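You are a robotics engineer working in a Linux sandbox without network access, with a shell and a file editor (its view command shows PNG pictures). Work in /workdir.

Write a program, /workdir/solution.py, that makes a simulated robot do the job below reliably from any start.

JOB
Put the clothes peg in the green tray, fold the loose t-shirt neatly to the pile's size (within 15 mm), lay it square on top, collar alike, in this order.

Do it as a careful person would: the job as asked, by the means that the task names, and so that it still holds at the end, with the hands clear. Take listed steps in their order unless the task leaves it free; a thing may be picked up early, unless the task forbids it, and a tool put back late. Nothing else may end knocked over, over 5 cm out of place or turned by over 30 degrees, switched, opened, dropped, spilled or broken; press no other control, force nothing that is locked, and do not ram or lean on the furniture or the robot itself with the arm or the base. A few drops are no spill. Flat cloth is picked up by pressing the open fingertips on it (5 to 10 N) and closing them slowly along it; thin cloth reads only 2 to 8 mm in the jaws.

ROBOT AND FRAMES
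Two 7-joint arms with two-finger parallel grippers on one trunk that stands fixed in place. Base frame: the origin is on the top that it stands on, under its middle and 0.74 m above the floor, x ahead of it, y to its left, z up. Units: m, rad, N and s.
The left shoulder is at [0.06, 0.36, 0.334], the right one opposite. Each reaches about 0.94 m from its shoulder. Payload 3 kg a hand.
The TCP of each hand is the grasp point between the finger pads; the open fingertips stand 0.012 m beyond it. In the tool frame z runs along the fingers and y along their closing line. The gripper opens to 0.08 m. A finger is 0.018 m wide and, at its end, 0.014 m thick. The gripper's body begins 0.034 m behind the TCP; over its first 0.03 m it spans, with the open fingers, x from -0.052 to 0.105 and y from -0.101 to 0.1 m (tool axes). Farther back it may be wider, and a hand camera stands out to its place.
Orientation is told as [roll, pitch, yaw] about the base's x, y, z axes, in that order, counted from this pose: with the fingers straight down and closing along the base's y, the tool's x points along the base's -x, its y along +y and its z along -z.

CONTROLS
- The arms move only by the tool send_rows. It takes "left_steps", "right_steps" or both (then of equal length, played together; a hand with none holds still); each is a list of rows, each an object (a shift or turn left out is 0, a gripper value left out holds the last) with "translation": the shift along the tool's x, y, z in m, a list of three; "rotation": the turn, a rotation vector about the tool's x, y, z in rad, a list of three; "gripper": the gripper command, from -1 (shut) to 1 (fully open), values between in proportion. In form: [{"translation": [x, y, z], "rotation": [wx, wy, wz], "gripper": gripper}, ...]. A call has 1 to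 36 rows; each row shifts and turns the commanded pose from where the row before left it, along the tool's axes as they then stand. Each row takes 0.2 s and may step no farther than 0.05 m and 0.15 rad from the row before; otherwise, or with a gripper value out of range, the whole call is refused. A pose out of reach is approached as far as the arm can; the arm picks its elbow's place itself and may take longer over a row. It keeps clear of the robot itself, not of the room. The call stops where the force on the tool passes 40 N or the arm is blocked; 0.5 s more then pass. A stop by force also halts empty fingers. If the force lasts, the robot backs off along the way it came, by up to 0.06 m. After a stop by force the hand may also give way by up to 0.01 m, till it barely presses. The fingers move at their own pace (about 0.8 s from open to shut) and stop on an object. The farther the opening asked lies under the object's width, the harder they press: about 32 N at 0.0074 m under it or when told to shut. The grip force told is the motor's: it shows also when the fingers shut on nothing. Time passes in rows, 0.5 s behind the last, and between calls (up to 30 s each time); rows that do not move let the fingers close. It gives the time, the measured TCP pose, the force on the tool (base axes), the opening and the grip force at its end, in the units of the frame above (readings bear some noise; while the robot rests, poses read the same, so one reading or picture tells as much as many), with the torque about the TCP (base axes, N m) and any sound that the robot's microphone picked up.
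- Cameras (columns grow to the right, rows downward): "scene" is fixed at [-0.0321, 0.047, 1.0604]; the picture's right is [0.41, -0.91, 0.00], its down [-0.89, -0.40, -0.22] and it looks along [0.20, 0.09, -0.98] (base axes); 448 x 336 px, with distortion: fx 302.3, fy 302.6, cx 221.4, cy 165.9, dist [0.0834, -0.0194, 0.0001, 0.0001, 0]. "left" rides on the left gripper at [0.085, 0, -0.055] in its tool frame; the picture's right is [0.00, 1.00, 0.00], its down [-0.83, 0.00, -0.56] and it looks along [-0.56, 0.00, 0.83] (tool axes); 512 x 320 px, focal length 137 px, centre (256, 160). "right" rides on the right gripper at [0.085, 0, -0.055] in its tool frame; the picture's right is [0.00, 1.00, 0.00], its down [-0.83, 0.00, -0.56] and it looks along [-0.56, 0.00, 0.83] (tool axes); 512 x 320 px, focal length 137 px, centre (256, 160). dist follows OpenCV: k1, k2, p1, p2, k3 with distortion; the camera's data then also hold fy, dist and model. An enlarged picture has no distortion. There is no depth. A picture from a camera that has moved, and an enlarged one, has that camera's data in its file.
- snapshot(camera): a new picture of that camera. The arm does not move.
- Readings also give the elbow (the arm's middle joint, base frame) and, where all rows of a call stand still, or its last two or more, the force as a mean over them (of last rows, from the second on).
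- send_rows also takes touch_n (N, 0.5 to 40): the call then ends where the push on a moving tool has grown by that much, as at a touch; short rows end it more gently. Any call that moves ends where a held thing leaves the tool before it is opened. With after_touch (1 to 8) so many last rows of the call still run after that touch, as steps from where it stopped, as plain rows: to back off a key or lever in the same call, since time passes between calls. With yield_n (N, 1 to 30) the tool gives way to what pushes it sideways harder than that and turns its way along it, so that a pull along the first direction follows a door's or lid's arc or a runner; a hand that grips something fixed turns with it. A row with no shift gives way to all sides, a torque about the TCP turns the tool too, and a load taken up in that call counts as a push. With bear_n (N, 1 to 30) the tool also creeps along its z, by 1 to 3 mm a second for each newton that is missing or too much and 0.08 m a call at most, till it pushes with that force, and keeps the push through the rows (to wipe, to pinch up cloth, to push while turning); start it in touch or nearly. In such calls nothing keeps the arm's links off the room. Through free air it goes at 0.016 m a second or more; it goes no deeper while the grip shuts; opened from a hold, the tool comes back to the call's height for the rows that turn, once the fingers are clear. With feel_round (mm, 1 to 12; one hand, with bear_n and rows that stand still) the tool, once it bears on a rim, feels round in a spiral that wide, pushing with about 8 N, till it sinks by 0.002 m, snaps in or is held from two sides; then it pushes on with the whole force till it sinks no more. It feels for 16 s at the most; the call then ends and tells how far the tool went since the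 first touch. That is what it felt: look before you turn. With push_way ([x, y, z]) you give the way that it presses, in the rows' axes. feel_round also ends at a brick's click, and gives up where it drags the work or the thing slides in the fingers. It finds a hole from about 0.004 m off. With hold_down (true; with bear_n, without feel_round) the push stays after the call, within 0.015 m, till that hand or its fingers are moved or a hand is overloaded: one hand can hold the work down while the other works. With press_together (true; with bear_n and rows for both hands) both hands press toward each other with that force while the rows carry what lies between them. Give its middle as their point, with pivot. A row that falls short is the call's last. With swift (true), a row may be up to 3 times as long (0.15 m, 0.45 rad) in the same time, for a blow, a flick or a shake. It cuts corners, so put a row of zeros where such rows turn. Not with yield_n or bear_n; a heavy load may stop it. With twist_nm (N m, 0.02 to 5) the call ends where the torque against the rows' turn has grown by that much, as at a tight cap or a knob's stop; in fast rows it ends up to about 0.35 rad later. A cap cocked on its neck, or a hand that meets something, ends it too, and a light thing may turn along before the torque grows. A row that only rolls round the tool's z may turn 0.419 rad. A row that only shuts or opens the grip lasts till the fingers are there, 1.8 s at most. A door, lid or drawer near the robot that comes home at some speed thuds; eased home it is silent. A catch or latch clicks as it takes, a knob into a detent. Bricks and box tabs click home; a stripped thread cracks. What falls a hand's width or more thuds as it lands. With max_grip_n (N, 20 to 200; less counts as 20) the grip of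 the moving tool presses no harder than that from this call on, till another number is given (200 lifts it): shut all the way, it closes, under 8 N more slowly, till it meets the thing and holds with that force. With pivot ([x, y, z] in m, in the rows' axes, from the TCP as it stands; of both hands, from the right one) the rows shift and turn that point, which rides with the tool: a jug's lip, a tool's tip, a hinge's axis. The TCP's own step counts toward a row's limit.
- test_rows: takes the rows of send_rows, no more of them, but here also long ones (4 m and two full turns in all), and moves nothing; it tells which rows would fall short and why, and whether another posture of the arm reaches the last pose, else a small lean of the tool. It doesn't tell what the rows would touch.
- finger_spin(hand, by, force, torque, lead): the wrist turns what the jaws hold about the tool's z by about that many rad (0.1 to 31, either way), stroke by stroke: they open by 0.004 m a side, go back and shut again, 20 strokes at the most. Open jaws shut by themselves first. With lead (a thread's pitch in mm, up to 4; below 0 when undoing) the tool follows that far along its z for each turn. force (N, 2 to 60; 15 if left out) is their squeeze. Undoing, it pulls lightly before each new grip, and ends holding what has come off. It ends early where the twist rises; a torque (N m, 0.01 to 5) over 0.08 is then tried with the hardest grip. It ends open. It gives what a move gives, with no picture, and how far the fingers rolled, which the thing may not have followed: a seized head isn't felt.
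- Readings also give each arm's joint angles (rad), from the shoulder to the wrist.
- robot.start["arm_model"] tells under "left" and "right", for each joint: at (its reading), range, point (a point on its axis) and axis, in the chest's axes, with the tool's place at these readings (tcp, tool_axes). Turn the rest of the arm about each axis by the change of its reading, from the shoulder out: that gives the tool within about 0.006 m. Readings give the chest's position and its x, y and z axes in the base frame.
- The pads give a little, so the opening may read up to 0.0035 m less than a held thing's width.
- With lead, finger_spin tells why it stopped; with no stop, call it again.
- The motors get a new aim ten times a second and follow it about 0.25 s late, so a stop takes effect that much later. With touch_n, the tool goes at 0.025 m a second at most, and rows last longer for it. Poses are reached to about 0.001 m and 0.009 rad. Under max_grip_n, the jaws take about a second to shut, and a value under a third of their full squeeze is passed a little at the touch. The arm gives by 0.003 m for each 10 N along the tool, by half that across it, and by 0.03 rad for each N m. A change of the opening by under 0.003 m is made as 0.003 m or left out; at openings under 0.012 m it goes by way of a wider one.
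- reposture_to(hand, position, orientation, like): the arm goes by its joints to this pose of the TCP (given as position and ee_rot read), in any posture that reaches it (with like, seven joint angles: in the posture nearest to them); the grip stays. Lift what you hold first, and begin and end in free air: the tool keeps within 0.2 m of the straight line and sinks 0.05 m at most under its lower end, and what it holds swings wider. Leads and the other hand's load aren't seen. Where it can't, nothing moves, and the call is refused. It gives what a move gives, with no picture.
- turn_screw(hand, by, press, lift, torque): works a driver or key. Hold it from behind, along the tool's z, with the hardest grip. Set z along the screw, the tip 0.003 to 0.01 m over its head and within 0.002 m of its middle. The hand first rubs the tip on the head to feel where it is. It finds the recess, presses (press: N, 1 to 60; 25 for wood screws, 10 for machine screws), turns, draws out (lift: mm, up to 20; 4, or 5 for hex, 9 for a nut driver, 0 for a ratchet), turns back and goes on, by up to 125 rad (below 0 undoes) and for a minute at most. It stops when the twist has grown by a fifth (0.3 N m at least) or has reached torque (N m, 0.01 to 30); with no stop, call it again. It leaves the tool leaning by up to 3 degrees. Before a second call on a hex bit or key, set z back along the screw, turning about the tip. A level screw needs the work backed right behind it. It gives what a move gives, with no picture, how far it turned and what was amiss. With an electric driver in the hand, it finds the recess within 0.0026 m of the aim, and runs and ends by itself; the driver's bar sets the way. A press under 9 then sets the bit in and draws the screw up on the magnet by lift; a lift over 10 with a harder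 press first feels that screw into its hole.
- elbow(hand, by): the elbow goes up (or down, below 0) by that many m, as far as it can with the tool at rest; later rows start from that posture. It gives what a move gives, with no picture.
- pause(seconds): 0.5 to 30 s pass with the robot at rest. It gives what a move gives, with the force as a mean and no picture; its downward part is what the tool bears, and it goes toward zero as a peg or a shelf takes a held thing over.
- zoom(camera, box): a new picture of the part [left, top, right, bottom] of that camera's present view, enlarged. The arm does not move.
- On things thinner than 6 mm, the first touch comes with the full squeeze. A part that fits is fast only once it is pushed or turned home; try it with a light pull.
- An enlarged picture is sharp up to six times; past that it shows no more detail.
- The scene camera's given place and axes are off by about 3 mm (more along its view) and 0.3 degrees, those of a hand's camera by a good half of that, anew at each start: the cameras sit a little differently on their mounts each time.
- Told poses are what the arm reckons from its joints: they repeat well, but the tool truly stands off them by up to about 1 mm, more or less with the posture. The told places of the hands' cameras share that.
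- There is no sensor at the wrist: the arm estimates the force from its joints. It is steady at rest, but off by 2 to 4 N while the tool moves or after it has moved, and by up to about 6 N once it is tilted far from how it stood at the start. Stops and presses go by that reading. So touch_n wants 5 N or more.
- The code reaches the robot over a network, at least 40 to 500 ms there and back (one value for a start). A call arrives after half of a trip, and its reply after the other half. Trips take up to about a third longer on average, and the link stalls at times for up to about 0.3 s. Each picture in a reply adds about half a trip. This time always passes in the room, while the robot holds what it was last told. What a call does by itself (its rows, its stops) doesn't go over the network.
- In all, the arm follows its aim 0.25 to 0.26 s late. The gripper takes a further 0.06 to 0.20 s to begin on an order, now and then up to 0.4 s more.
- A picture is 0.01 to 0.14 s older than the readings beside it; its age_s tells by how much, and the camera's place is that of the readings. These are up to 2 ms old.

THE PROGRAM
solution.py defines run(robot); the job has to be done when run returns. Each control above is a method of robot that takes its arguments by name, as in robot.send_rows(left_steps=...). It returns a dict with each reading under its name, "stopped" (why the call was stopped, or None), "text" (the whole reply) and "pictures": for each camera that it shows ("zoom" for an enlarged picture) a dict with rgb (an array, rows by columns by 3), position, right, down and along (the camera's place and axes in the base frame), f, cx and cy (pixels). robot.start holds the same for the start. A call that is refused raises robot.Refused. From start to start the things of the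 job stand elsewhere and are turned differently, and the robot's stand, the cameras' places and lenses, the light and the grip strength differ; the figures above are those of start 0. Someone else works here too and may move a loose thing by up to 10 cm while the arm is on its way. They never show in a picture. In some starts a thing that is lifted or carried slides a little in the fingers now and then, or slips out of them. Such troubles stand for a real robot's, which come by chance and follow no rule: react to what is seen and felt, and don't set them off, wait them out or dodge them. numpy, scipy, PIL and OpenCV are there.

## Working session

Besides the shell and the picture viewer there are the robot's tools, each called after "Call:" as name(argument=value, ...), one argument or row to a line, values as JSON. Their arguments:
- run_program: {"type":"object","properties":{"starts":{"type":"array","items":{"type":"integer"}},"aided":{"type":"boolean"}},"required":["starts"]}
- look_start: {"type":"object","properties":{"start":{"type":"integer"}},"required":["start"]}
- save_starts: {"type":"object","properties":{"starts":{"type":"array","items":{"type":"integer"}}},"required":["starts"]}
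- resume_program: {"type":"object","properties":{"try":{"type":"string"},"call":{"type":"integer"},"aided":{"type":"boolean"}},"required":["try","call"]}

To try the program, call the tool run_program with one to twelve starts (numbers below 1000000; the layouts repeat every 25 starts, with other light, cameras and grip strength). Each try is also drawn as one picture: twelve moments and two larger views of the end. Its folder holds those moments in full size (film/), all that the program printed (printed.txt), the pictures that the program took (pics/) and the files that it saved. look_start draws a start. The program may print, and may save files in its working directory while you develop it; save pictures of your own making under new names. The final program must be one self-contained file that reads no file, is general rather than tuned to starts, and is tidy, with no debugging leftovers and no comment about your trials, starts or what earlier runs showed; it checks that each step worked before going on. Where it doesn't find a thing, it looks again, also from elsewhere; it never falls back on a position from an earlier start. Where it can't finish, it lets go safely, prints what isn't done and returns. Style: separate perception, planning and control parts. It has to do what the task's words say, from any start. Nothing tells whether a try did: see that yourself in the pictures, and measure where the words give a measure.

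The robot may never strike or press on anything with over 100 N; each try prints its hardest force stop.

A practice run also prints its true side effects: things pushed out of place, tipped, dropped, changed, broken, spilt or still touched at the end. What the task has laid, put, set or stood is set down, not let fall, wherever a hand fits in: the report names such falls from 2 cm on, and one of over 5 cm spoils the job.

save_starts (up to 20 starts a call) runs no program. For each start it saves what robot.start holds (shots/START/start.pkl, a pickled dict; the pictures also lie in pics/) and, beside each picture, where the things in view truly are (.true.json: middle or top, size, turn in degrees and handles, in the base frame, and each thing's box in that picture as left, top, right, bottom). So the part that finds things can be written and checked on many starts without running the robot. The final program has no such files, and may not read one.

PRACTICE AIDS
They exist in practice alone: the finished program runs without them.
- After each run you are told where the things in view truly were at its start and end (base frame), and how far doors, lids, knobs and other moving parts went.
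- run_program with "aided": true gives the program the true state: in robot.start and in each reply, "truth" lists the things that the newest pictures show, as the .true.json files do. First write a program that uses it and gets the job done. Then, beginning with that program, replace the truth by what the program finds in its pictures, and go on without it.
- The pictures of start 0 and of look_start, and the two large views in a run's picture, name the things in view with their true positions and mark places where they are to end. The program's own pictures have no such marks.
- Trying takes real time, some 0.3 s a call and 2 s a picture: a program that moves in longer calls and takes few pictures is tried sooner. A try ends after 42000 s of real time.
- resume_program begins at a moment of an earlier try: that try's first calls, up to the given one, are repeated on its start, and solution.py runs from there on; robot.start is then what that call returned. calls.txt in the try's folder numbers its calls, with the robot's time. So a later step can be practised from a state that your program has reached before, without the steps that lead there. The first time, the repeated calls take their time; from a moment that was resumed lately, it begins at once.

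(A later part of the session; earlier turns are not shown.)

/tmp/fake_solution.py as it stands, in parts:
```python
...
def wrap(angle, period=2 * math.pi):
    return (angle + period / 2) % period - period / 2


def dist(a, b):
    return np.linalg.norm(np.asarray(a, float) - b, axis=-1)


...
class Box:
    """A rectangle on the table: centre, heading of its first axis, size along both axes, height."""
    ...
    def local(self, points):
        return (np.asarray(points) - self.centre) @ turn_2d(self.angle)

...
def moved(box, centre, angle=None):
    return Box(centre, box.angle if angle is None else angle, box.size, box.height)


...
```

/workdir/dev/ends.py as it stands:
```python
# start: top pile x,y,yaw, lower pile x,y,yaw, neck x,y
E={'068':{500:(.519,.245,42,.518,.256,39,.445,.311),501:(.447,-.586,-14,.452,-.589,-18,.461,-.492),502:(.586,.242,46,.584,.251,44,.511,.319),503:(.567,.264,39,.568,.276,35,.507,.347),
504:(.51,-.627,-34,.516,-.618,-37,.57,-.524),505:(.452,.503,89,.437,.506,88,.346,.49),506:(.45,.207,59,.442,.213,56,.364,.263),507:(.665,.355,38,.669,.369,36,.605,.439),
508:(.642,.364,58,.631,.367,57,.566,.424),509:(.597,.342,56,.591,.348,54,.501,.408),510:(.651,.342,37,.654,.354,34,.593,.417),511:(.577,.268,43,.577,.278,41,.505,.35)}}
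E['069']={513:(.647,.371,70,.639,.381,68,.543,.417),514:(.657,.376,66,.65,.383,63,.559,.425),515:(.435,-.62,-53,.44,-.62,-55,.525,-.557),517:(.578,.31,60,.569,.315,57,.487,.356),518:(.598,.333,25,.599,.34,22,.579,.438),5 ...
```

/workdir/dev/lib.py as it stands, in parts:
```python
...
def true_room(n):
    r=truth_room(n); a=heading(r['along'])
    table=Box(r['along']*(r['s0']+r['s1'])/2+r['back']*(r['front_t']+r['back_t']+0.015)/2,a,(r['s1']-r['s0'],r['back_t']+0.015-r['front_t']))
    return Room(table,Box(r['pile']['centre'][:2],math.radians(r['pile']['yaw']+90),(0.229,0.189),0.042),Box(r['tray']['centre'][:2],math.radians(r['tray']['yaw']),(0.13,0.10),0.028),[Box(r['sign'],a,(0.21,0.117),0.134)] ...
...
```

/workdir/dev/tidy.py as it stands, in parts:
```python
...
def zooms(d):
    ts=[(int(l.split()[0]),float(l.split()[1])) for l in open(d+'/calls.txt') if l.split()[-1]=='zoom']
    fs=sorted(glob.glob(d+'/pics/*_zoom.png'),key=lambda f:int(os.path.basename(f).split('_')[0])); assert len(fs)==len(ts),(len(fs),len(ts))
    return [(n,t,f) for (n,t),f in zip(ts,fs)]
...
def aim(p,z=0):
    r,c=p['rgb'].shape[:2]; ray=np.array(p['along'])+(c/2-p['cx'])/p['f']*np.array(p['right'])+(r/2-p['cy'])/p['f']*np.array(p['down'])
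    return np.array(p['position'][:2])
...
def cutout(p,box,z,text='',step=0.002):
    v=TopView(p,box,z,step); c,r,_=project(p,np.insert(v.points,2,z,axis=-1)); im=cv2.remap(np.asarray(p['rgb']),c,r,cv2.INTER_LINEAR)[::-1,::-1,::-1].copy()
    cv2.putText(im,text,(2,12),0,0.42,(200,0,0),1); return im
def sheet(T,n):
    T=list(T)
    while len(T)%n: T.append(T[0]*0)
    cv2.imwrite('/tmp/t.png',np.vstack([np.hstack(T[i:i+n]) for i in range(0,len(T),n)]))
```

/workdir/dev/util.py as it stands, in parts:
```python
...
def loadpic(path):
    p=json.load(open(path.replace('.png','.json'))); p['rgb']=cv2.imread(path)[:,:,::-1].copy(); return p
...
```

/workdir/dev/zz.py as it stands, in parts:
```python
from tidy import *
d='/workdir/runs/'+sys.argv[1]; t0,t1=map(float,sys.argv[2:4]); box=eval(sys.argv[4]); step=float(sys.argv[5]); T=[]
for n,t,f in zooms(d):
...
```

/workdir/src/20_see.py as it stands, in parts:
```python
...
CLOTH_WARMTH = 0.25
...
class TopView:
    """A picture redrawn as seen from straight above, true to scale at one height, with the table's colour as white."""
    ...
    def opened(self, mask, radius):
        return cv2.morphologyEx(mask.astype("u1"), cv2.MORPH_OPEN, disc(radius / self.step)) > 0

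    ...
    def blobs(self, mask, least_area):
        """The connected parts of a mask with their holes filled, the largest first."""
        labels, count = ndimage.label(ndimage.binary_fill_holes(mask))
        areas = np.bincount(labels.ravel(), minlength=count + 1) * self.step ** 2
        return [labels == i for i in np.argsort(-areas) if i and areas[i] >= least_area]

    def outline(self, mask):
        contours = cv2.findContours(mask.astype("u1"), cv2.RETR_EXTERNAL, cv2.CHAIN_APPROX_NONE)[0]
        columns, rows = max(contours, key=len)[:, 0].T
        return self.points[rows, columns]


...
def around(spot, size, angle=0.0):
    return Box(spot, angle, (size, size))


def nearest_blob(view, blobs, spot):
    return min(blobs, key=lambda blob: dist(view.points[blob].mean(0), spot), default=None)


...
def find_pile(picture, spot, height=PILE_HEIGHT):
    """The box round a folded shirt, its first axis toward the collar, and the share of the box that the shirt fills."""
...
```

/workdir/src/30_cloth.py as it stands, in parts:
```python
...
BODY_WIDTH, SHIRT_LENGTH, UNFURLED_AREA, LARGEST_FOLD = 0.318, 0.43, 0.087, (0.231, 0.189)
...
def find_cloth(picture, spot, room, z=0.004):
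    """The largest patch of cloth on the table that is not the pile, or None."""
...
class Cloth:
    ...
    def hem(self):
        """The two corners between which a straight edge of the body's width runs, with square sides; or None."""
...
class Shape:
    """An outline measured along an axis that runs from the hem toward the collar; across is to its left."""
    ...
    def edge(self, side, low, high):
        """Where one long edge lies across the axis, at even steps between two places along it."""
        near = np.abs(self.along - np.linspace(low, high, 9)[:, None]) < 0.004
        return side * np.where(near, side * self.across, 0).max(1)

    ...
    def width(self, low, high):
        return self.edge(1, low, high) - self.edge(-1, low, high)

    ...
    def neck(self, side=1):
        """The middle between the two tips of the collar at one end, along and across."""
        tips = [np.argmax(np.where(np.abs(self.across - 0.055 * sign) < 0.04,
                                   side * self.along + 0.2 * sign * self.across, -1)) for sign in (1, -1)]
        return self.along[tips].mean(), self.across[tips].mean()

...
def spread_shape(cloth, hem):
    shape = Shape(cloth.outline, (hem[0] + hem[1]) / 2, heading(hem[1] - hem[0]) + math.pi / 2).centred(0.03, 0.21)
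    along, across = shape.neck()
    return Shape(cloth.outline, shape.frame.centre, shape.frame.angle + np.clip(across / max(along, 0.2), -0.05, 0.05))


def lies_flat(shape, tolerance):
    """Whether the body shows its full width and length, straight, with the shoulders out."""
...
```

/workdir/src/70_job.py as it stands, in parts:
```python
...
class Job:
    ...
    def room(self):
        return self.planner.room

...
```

View /tmp/t.png

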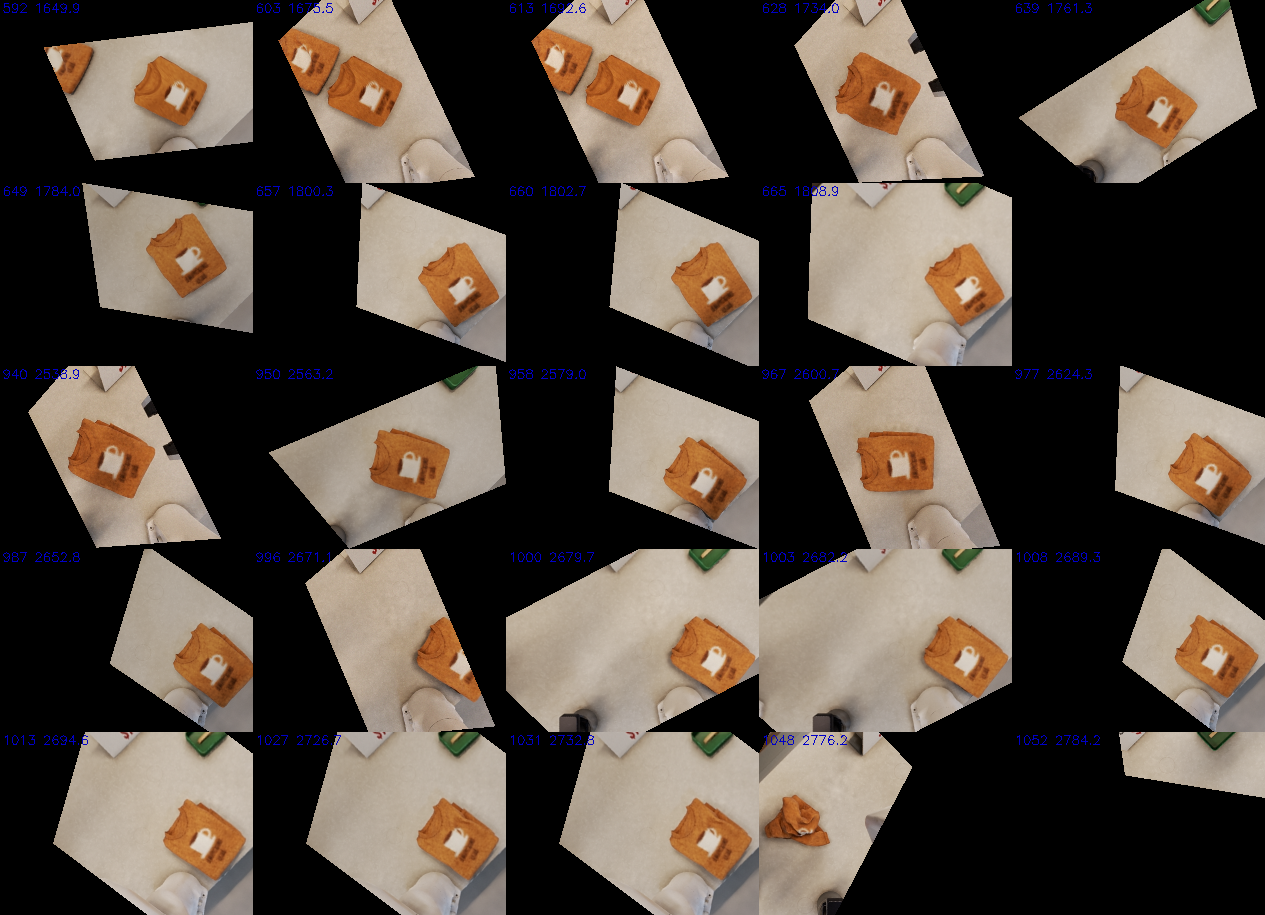

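```bash
cd /workdir/dev; export OMP_NUM_THREADS=1; cat > zs2.py <<'E'
from tidy import *
d='/workdir/runs/'+sys.argv[1]; t0,t1=map(float,sys.argv[2:4]); box=eval(sys.argv[4]); step=float(sys.argv[5]); T=[]
Z=[z for z in zooms(d) if t0<=z[1]<=t1]; room=true_room(int(sys.argv[1][9:])%25)
if len(sys.argv)>7: room.tray=moved(room.tray,(0.6,-0.46))
for (n,t,f),nx in zip(Z,Z[1:]+[(0,1e9,0)]):
    if nx[1]-t<12: continue
    p=loadpic(f); c=find_cloth(p,aim(p),room); txt=''
    if c:
        h=c.hem(); txt=f'{c.size:.3f}'
        if h:
            s=spread_shape(c,h); L,o=s.neck(); txt+=f' H {L*1000:.0f} {o*1000:.0f}'
            print(n,t,'print',c.shows_print,'neck',round(L*1000),round(o*1000),'sides',[round(1000*np.abs(k*s.edge(k,.03,.2)-BODY_WIDTH/2).mean()) for k in (1,-1)],'sh',[round(1000*k*s.edge(k,.27,.34).mean()) for k in (1,-1)],'w',round(1000*s.width(.03,.2).mean()),lies_flat(s,0.012))
    T.append(cutout(p,box,0.004,f'{t:.0f} {txt}',step))
sheet(T,int(sys.argv[6]))
E
python zs2.py 069_start524 2770 4250 "Box((0.33,0.0),0,(0.66,0.72))" 0.0034 6 tray
```

```text
1122 2981.5 print False neck 308 14 sides [3, 3] sh [165, 172] w 318 False
1139 3050.0 print False neck 305 -3 sides [14, 10] sh [50, 59] w 328 False
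1158 3110.3 print False neck 318 -13 sides [13, 10] sh [74, 87] w 325 False
1179 3176.2 print True neck 424 0 sides [5, 4] sh [189, 182] w 310 True
1199 3245.0 print True neck 317 6 sides [10, 7] sh [94, 127] w 312 False
1216 3319.8 print True neck 325 15 sides [15, 6] sh [131, 105] w 302 False
1235 3373.1 print False neck 338 -26 sides [7, 12] sh [158, 89] w 306 False
1253 3426.5 print False neck 349 0 sides [10, 9] sh [162, 99] w 311 False
1275 3495.5 print False neck 323 0 sides [3, 3] sh [151, 173] w 312 False
1295 3555.7 print True neck 425 0 sides [3, 3] sh [182, 186] w 312 True
1388 3843.0 print False neck 312 0 sides [3, 3] sh [202, 181] w 324 False
1406 3897.7 print True neck 318 0 sides [2, 4] sh [130, 114] w 320 False
1427 3966.9 print True neck 423 0 sides [1, 2] sh [186, 190] w 315 True
1448 4030.5 print False neck 401 0 sides [4, 8] sh [205, 215] w 307 False
1465 4080.8 print False neck 405 0 sides [6, 1] sh [196, 195] w 311 False
1488 4159.7 print False neck 332 -1 sides [1, 2] sh [178, 171] w 319 False
```

View /tmp/t.png

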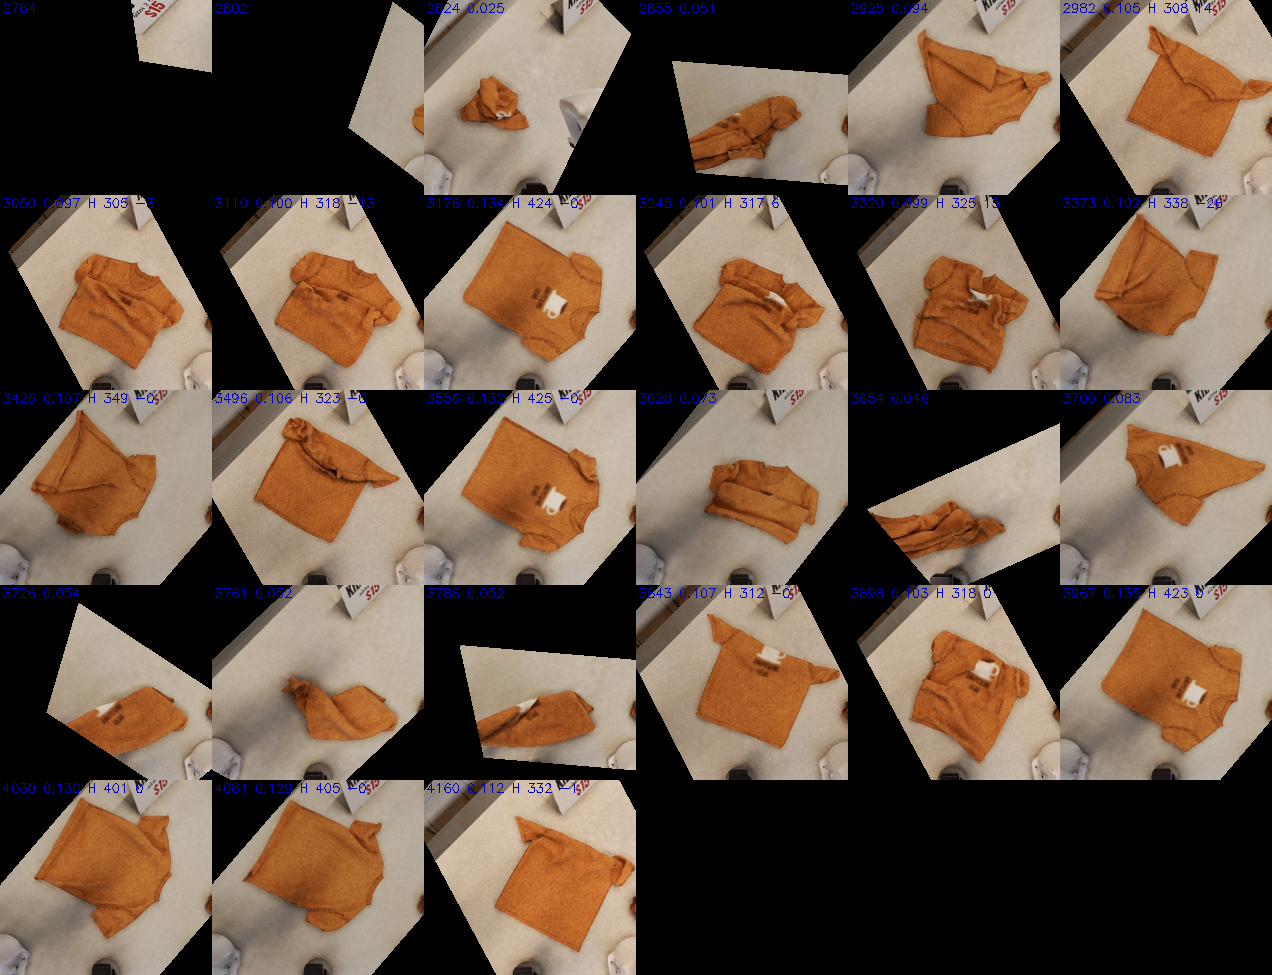

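```bash
cd /workdir; sed -n '/^class ArmPlanner/,$p' src/40_arm.py | sed -n '/def choose/,$p'
```

```text
    def choose(self, moves, staying=None, enough=0.008, most=12, least=LEAST_SPARES[0]):
        """The first of the moves that has enough room, or else the one with most.

        Returns it with its waypoints and the postures of the arms that have no part in it."""
        best = (least, None)
        for move in itertools.islice(moves, most):
            paths, slack = move.in_full()
            idle = staying or {OTHER[hand]: self.park(OTHER[hand], path[1, :2], self.arms[hand].easy_posture(path))
                               for hand, path in paths.items() if OTHER[hand] not in paths}
            route, spare = self.route(idle, paths, slack, move.twist, move.either_way)
            if spare > best[0]:
                best = (spare, (move, route, idle))
            if spare > enough:
                break
        if best[1] is None:
            raise NoRoom("there is no room for the arms to make a move")
        return best[1]

    def standing_spare(self, paths):
        """Room to spare for one arm or both at each waypoint of paths."""
        return self.spare({hand: self.arms[hand].easy_posture(path) for hand, path in paths.items()},
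                          {hand: path[..., :3] for hand, path in paths.items()}).min(-1)

    def swing_spare(self, joints, hand, goal):
        """Least room to spare while one arm goes to a posture by its joints.

        Returns that to the things around, leaving out tight ends, and that to the other arm."""
        trail = np.linspace(joints[hand], goal, 21)
        tcp = self.arms[hand].forward(trail)[2]
        spare = self.spare({**joints, hand: trail}, {hand: tcp})
        around = spare[:, :-1] - np.minimum(spare[[0, -1], :-1].min(0) - 0.004, 0)
        sag = tcp[:, 2].min() - min(tcp[0, 2], tcp[-1, 2], 0.13) + 0.04
        return min(around.min(), sag), spare[:, -1].min()

    def park(self, hand, spot, busy):
        """A posture that keeps the arm clear of the room and of the other arm's busy postures, and away from a spot."""
        arm = self.arms[hand]
        poses = np.array([pose(arm.shoulder + reach * direction(bearing), z, bearing)
                          for bearing in -arm.sense * np.linspace(-1.2, 2.2, 18)
                          for reach, z in ((0.42, 0.3), (0.52, 0.3), (0.33, 0.36), (0.36, 0.6))])
        postures = arm.posture(poses)
        spare = self.spare({hand: postures[:, None], OTHER[hand]: busy[None]}, {hand: poses[:, None, :3]}).min(1)
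        outwards = -arm.sense * wrap(poses[:, 5] - heading(spot - arm.shoulder))
        return postures[np.argmax(60 * np.minimum(spare.min(-1), 0.02) + 15 * np.minimum(spare[:, -1], 0.1)
                                  - np.abs(outwards - 1.45) - poses[:, 2])]

    def viewpoint(self, spot, height, hands, staying):
        """A hand and a posture in which its camera looks down on a spot, from as near that height as can be."""
        turns, lowerings, setbacks = np.linspace(-1.5, 1.5, 7), (0.0, 0.06, 0.12), (0.0, 0.06, 0.12, 0.2, -0.06)
        options = np.array(list(itertools.product(turns, lowerings, setbacks)))
        best = []
        for hand in hands:
            bearing = heading(spot - SHOULDER[hand])
            poses = np.array([pose(spot + 0.04 * direction(bearing + turn) - back * direction(bearing), height - lower,
                                   bearing + turn, pitch=0.25) for turn, lower, back in options])
            postures = self.arms[hand].posture(poses)
            spare = self.spare({**staying, hand: postures}, {hand: poses[:, :3]}).min(-1)
            intrusion = np.maximum(0.27 - dist(poses[:, :2], SHOULDER[OTHER[hand]]), 0)
            cost = np.abs(options) @ [0.02, 1.5, 1.0] - 30 * np.minimum(spare, COMFORT) + 4 * intrusion
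            best.append((cost.min(), hand, postures[cost.argmin()]))
        return min(best, key=lambda option: option[0])[1:]

    def way_out(self, joints, hand, start, height, wanted):
        """Waypoints on which a hand rises to a height and draws back till its arm has the room wanted."""
        shifts = np.vstack([(0, 0), *[reach * direction(np.arange(8) * math.pi / 4) for reach in (0.07, 0.15)]])
        first = raised(start, max(start[2], 0.08))
        paths = np.array([[start, first,
                           pose(start[:2] + shift, height, start[5] + turn, lean * start[4], lean * start[3])]
                          for shift in shifts for lean in (1.0, 0.4) for turn in (0.0, 0.5, -0.5)])
        spare = self.rehearse(joints, {hand: cut(paths, [1, 5])})
        on_way = (spare - np.minimum(spare[:, :1] - 0.004, 0)).min((1, 2))
        effort = np.abs(paths[:, 2] - raised(start, height)) @ [0.08, 0.08, 0, 0.005, 0.005, 0.008]
        return paths[np.argmax(2 * np.minimum(on_way, 0.004) + np.minimum(spare[:, -1].min(-1), wanted) - effort), 1:]

    def swing_path(self, hand, start, goal):
        """The waypoints that the hand passes when its arm goes from one posture to another by the joints."""
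        return [self.arms[hand].pose_at(start + share * (goal - start)) for share in np.linspace(0.125, 1, 8)]

    def detours(self, hand, posture):
        """Postures higher than this one: over it, drawn in, or swung away from the other arm."""
        arm = self.arms[hand]
        at = arm.pose_at(posture)
        bearing, reach = heading(at[:2] - arm.shoulder), np.clip(dist(at[:2], arm.shoulder), 0.4, 0.6)
        poses = np.array([pose(arm.shoulder + out * direction(bearing - arm.sense * swing), z,
                               bearing - arm.sense * swing + 0.7 * (at[5] - bearing))
                          for swing in (0.0, 0.5, 1.0) for out, z in ((reach, 0.3), (0.33, 0.26))])
        postures = arm.posture(poses)
        return list(postures[self.spare({hand: postures}, {hand: poses[:, :3]}).min(-1) > 0])

    def transit_stops(self, joints, goals):
        """The postures through which each arm may go: where it is, where it has to end, and ways round the other."""
        ends = {**joints, **goals}
        stops = {hand: [joints[hand], ends[hand]] for hand in HANDS}
        for hand in goals:
            stops[hand] += [detour for stop in stops[hand] for detour in self.detours(hand, stop)]
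            stops[hand].append(self.park(hand, WORK_AREA.centre, np.linspace(*stops[OTHER[hand]][:2], 9)))
        return stops

    def transit(self, joints, goals, barred, least):
        """The best series of one-arm swings (hand, posture) to the goals, or None; an arm without a goal stays."""
        stops = self.transit_stops(joints, goals)
        postures = lambda state: {hand: stops[hand][i] for hand, i in zip(HANDS, state)}
        effort = lambda hand, i, j: (i != j) * (1 + 0.2 * np.abs(stops[hand][i] - stops[hand][j]).max())
        end = tuple(int(np.abs(stops[hand][1] - joints[hand]).max() > 0.03) for hand in HANDS)
        to_go = lambda state: sum(map(effort, HANDS, state, end))
        tightest = min(self.spare(postures(state))[-1] for state in ((0, 0), end)) - 0.004
        queue, reached = [(to_go((0, 0)), (0, 0), (), True)], set()
        while queue:
            cost, state, moves, checked = heapq.heappop(queue)
            if state in reached:
                continue
            if not checked:
                hand, before, _ = moves[-1]
                around, apart = self.swing_spare(postures(before), hand, postures(state)[hand])
                if min(around, apart - min(tightest, 0)) >= least and not is_barred(
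                        barred, hand, postures(before), postures(state)[hand]):
                    heapq.heappush(queue, (cost + 50 * max(min(tightest, COMFORT) - apart, 0), state, moves, True))
                continue
            if state == end:
                return [(hand, postures(after)[hand]) for hand, _, after in moves]
            reached.add(state)
            for side, hand in enumerate(HANDS):
                for i in range(len(stops[hand]) if hand in goals else 0):
                    after = (i, state[1]) if side == 0 else (state[0], i)
                    more = effort(hand, state[side], i) + to_go(after) - to_go(state)
                    heapq.heappush(queue, (cost + more, after, moves + ((hand, state, after),), False))
        return None
```

```bash
cd /workdir; cat src/[1-7]0_*.py | cmp - solution.py; cd dev; export OMP_NUM_THREADS=1; cat > pf.py <<'E'
import glob,re,collections,numpy as np
S=collections.defaultdict(list)
for d in sorted(sum([glob.glob(f'/workdir/runs/{r}_start*') for r in '061 062 063 064 065 066 067'.split()],[])):
    try: L=open(d+'/calllog.txt').read().split('\n')
    except OSError: continue
    stage=''; calls=[]; k=0
    for i,l in enumerate(L):
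        if l.startswith('#'): calls.append({})
        m=re.match(r'\s+(left|right) p=(\[.*?\]) rot=(\[.*?\]) F=(\[.*?\]) w=(\S+)',l)
        if m and calls: calls[-1][m[1]]=(eval(m[2]),eval(m[4]),float(m[5]))
        m=re.match(r'\[(\d+) \d+m\] (.*)',l)
        if not m: continue
        t=m[2]
        if t.startswith('> '): stage=t.split()[1]
        if t.startswith('flat? True'): stage='side'
        if t.startswith('< strip_fault'): stage='cross'
        if t.startswith('shut'):
            for c in calls[::-1]:
                if c and min(v[2] for v in c.values())>0.025:
                    S[stage]+=[v[1][2] for v in c.values()]; break
        if 'STOPPED' in t and 'force' in t: print(d[-12:],stage,t[8:90],'|',' '.join(re.sub(r'rot=\[.*?\]| g=.*','',x.strip()) for x in L[i+1:i+3] if ' p=' in x)[:170])
for k,v in S.items(): print(k,len(v),np.percentile(v,[5,25,50,75,95,100]).round(1))
E
python pf.py
```

```text
061_start102  send_rows stopped in row 3 (left hand): the force on the tool passed its limit at  | left p=[0.531, 0.2504, 0.0509]  F=[-1.3, -0.4, 0.8] w=0.0749
061_start102  send_rows stopped in row 3 (left hand): the force on the tool passed its limit at  | left p=[0.64, 0.2381, 0.0503]  F=[-0.7, 0.7, 1.5] w=0.0749
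061_start105  send_rows stopped in row 12 (left hand): the force on the tool passed its limit at | left p=[0.457, 0.5039, 0.0483]  F=[-0.3, -4.2, 5.0] w=0.075
061_start107  send_rows stopped in row 3 (left hand): the force on the tool passed its limit at  | left p=[0.6591, 0.3511, 0.051]  F=[-0.8, 2.0, 2.3] w=0.0749
061_start109  send_rows stopped in row 3 (left hand): the force on the tool passed its limit at  | left p=[0.6007, 0.3466, 0.0513]  F=[-0.1, -1.4, -0.2] w=0.075
061_start109  send_rows stopped in row 3 (left hand): the force on the tool passed its limit at  | left p=[0.6045, 0.3507, 0.0505]  F=[0.6, -1.5, -0.4] w=0.075
061_start109  send_rows stopped in row 3 (left hand): the force on the tool passed its limit at  | left p=[0.6049, 0.3514, 0.052]  F=[3.4, -1.5, -0.1] w=0.075
061_start109  send_rows stopped in row 4 (left hand): the force on the tool passed its limit at  | left p=[0.605, 0.3521, 0.0507]  F=[2.2, -1.9, 1.1] w=0.075
062_start115 carry_peg send_rows stopped in row 4 (left hand): the force on the tool passed its limit at  | left p=[0.1076, -0.2118, 0.0238]  F=[-0.5, -0.1, 0.2] w=0.0102
062_start117 drag_pile send_rows stopped in row 6 (left hand): the force on the tool passed its limit at  | left p=[0.5847, 0.3198, 0.0506]  F=[-0.9, -2.4, 2.8] w=0.0752
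064_start309 carry_peg send_rows stopped in row 3 (left hand): the force on the tool passed its limit at  | left p=[0.1229, -0.022, 0.0206]  F=[-0.9, 0.8, -0.5] w=0.0108
064_start311 drag_pile send_rows stopped in row 5 (left hand): the force on the tool passed its limit at  | left p=[0.4231, 0.2089, 0.0504]  F=[-0.8, 0.8, -1.3] w=0.0753
064_start323 return_pile send_rows stopped in row 6 (right hand): the force on the tool passed its limit at | right p=[0.1945, -0.5629, 0.0203]  F=[0.2, 1.1, -0.5] w=0.065
064_start323 return_pile send_rows stopped in row 8 (right hand): the force on the tool passed its limit at | right p=[0.2452, -0.5205, 0.0201]  F=[-1.2, 1.5, -2.6] w=0.065
064_start324 return_pile send_rows stopped in row 7 (right hand): the force on the tool passed its limit at | right p=[0.207, -0.5457, 0.0216]  F=[-3.7, -0.4, -1.0] w=0.0651
064_start324 return_pile send_rows stopped in row 7 (right hand): the force on the tool passed its limit at | right p=[0.2288, -0.526, 0.0209]  F=[-1.4, 0.0, -0.2] w=0.0651
064_start324 return_pile send_rows stopped in row 11 (right hand): the force on the tool passed its limit a | right p=[0.2463, -0.5154, 0.0216]  F=[-2.5, 0.1, -1.3] w=0.0651
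064_start324 return_pile send_rows stopped in row 5 (right hand): the force on the tool passed its limit at | right p=[0.2585, -0.4858, 0.0211]  F=[-2.4, 0.0, -1.0] w=0.0651
067_start403 lay_by_hem send_rows stopped in row 3 (left hand): the force on the tool passed its limit at  | left p=[0.3557, 0.3033, 0.0249]  F=[-3.2, 0.9, 11.0] w=0.0321 right p=[0.1746, 0.1131, 0.0171]  F=[1.4, 2.1, 0.9] w=0.0321
067_start404 drag_pile send_rows stopped in row 7 (right hand): the force on the tool passed its limit at | right p=[0.406, -0.2669, 0.0517]  F=[-1.0, -1.8, 1.4] w=0.0753
067_start406 drag_pile send_rows stopped in row 6 (left hand): the force on the tool passed its limit at  | left p=[0.459, 0.2196, 0.0512]  F=[1.6, 1.4, 1.8] w=0.0749
067_start406 side send_rows stopped in row 5 (left hand): the force on the tool passed its limit at  | left p=[0.3009, 0.3066, 0.0179]  F=[4.2, -0.2, 9.2] w=0.0024 right p=[0.124, 0.0509, 0.0169]  F=[0.6, -0.4, 1.6] w=0.0024
067_start406 drag_pile send_rows stopped in row 8 (left hand): the force on the tool passed its limit at  | left p=[0.5364, 0.3117, 0.0497]  F=[3.3, 2.2, 4.3] w=0.0752
067_start414 lay_by_hem send_rows stopped in row 5 (left hand): the force on the tool passed its limit at  | left p=[0.37, 0.3453, 0.0152]  F=[-2.0, 0.7, 3.9] w=0.0025 right p=[0.1829, 0.1442, 0.0151]  F=[-1.7, -1.0, 2.5] w=0.0043
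carry_peg 54 [-2.2 -0.2  0.4  1.   2.   2.4]
hang_and_spread 259 [-0.3  2.   4.   6.4  9.2 16.5]
lay_by_hem 285 [-0.1  1.8  3.3  5.   7.8 13.3]
side 263 [ 0.9  2.9  4.6  6.   9.1 18.3]
cross 95 [ 2.4  3.9  5.2  6.2  9.2 10.9]
drag_pile 86 [ 3.4  6.8  8.8 10.2 12.  15.3]
spread_by 100 [ 0.1  2.4  4.2  6.4 10.6 13.7]
set_down 8 [ 1.1  5.4  6.7  7.7  9.3 10.1]
take_off_pile 7 [1.4 3.  3.4 3.8 5.4 6. ]
```

```bash
cd /workdir/dev; export OMP_NUM_THREADS=1; cat > nk.py <<'E'
from lib import *
from ends import E
for run in ('068','069'):
  for s,e in E[run].items():
    true=Box(e[:2],math.radians(e[2]+90),(.229,.189),.042)
    fs=sorted(glob.glob(f'/workdir/runs/{run}_start{s}/pics/*_zoom.png'),key=lambda f:int(os.path.basename(f).split('_')[0]))[-9:]
    f=[f for f in fs if dist(loadpic(f)['position'][:2],true.centre)<0.06][-1]; p=loadpic(f)
    b,_=find_pile(p,true.centre,0.072); pile=moved(true,b.centre,true.angle+wrap(b.angle-true.angle,math.pi))
    v=TopView(p,around(pile.centre,.5,pile.angle),.056); pl=v.warmth>CLOTH_WARMTH; bl=nearest_blob(v,v.blobs(v.opened(pl,.003),.01),pile.centre)
    pr=v.local[v.blobs(v.opened(bl&~pl,.008),.0015)[0]].mean(0); sh=Shape(v.outline(bl),pile.centre,pile.angle)
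    print(s,'neck vs pile %4.0f vs box %4.0f | print %4.0f neck() %4.0f'%(1000*true.local(e[6:])[1],1000*pile.local(e[6:])[1],1000*pr[1],1000*sh.neck()[1]))
E
python nk.py; grep -n "def find_pile" -A22 ../src/20_see.py
```

```text
500 neck vs pile   11 vs box    5 | print    6 neck()    5
501 neck vs pile    9 vs box   13 | print    4 neck()   -6
502 neck vs pile   -3 vs box  -12 | print   -2 neck()  -11
503 neck vs pile   -6 vs box   -9 | print   -7 neck()   -8
504 neck vs pile    8 vs box   21 | print    3 neck()   22
505 neck vs pile   15 vs box   11 | print    7 neck()   13
506 neck vs pile   -4 vs box   -1 | print    5 neck()   -2
507 neck vs pile   -4 vs box   -8 | print   -2 neck()   -7
508 neck vs pile  -11 vs box   -6 | print    1 neck()   -6
509 neck vs pile   -1 vs box   -6 | print    4 neck()   -4
510 neck vs pile    1 vs box   -3 | print    1 neck()    0
511 neck vs pile   -3 vs box   -1 | print    8 neck()    0
513 neck vs pile   -8 vs box   -3 | print    3 neck()    1
514 neck vs pile   -5 vs box   -4 | print    4 neck()   -1
515 neck vs pile   -4 vs box  -14 | print  -14 neck()  -10
517 neck vs pile    6 vs box    4 | print   11 neck()    2
518 neck vs pile  -27 vs box  -20 | print  -11 neck()  -21
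519 neck vs pile   -4 vs box  -13 | print    2 neck()  -11
520 neck vs pile  -20 vs box  -20 | print   -2 neck()  -18
521 neck vs pile    3 vs box    4 | print   -6 neck()    2
522 neck vs pile  -14 vs box  -19 | print   -1 neck()  -11
523 neck vs pile    4 vs box    2 | print    7 neck()    5
187:def find_pile(picture, spot, height=PILE_HEIGHT):
188-    """The box round a folded shirt, its first axis toward the collar, and the share of the box that the shirt fills."""
189-    view = TopView(picture, around(spot, 0.5), height - PILE_HEIGHT / 2, 0.001)
190-    cloth = ndimage.binary_fill_holes(view.warmth > CLOTH_WARMTH)
191-    depth = ndimage.distance_transform_edt(cloth) * view.step
192-    core = nearest_blob(view, view.blobs(depth > 0.055, 1e-4), spot)
193-    if core is None:
194-        return None, 0.0
195-    blob = cloth & (ndimage.distance_transform_edt(~core) * view.step < 0.09)
196-    blob = view.blobs(view.opened(blob, 0.008), 0)[0]
197-    if (view.grown(blob, 0.003) & ~view.seen).any():
198-        return None, 0.0
199-    points = view.points[blob]
200-    box = box_around(points, height=height)
201-    for _ in range(2):
202-        along, across = box.local(view.outline(blob)).T
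203-        sides = [(np.abs(along) < 0.35 * box.size[0]) & (sign * across > 0) for sign in (1, -1)]
204-        slope = np.mean([np.polyfit(along[side], across[side], 1)[0] for side in sides])
205-        box = box_around(points, box.angle + slope, height)
206-    along = box.local(points)[:, 0]
207-    if along[np.abs(along) > box.size[0] / 2 - 0.02].mean() > 0:
208-        box.angle = wrap(box.angle + math.pi)
209-    return box, len(points) * view.step ** 2 / box.size.prod()
```

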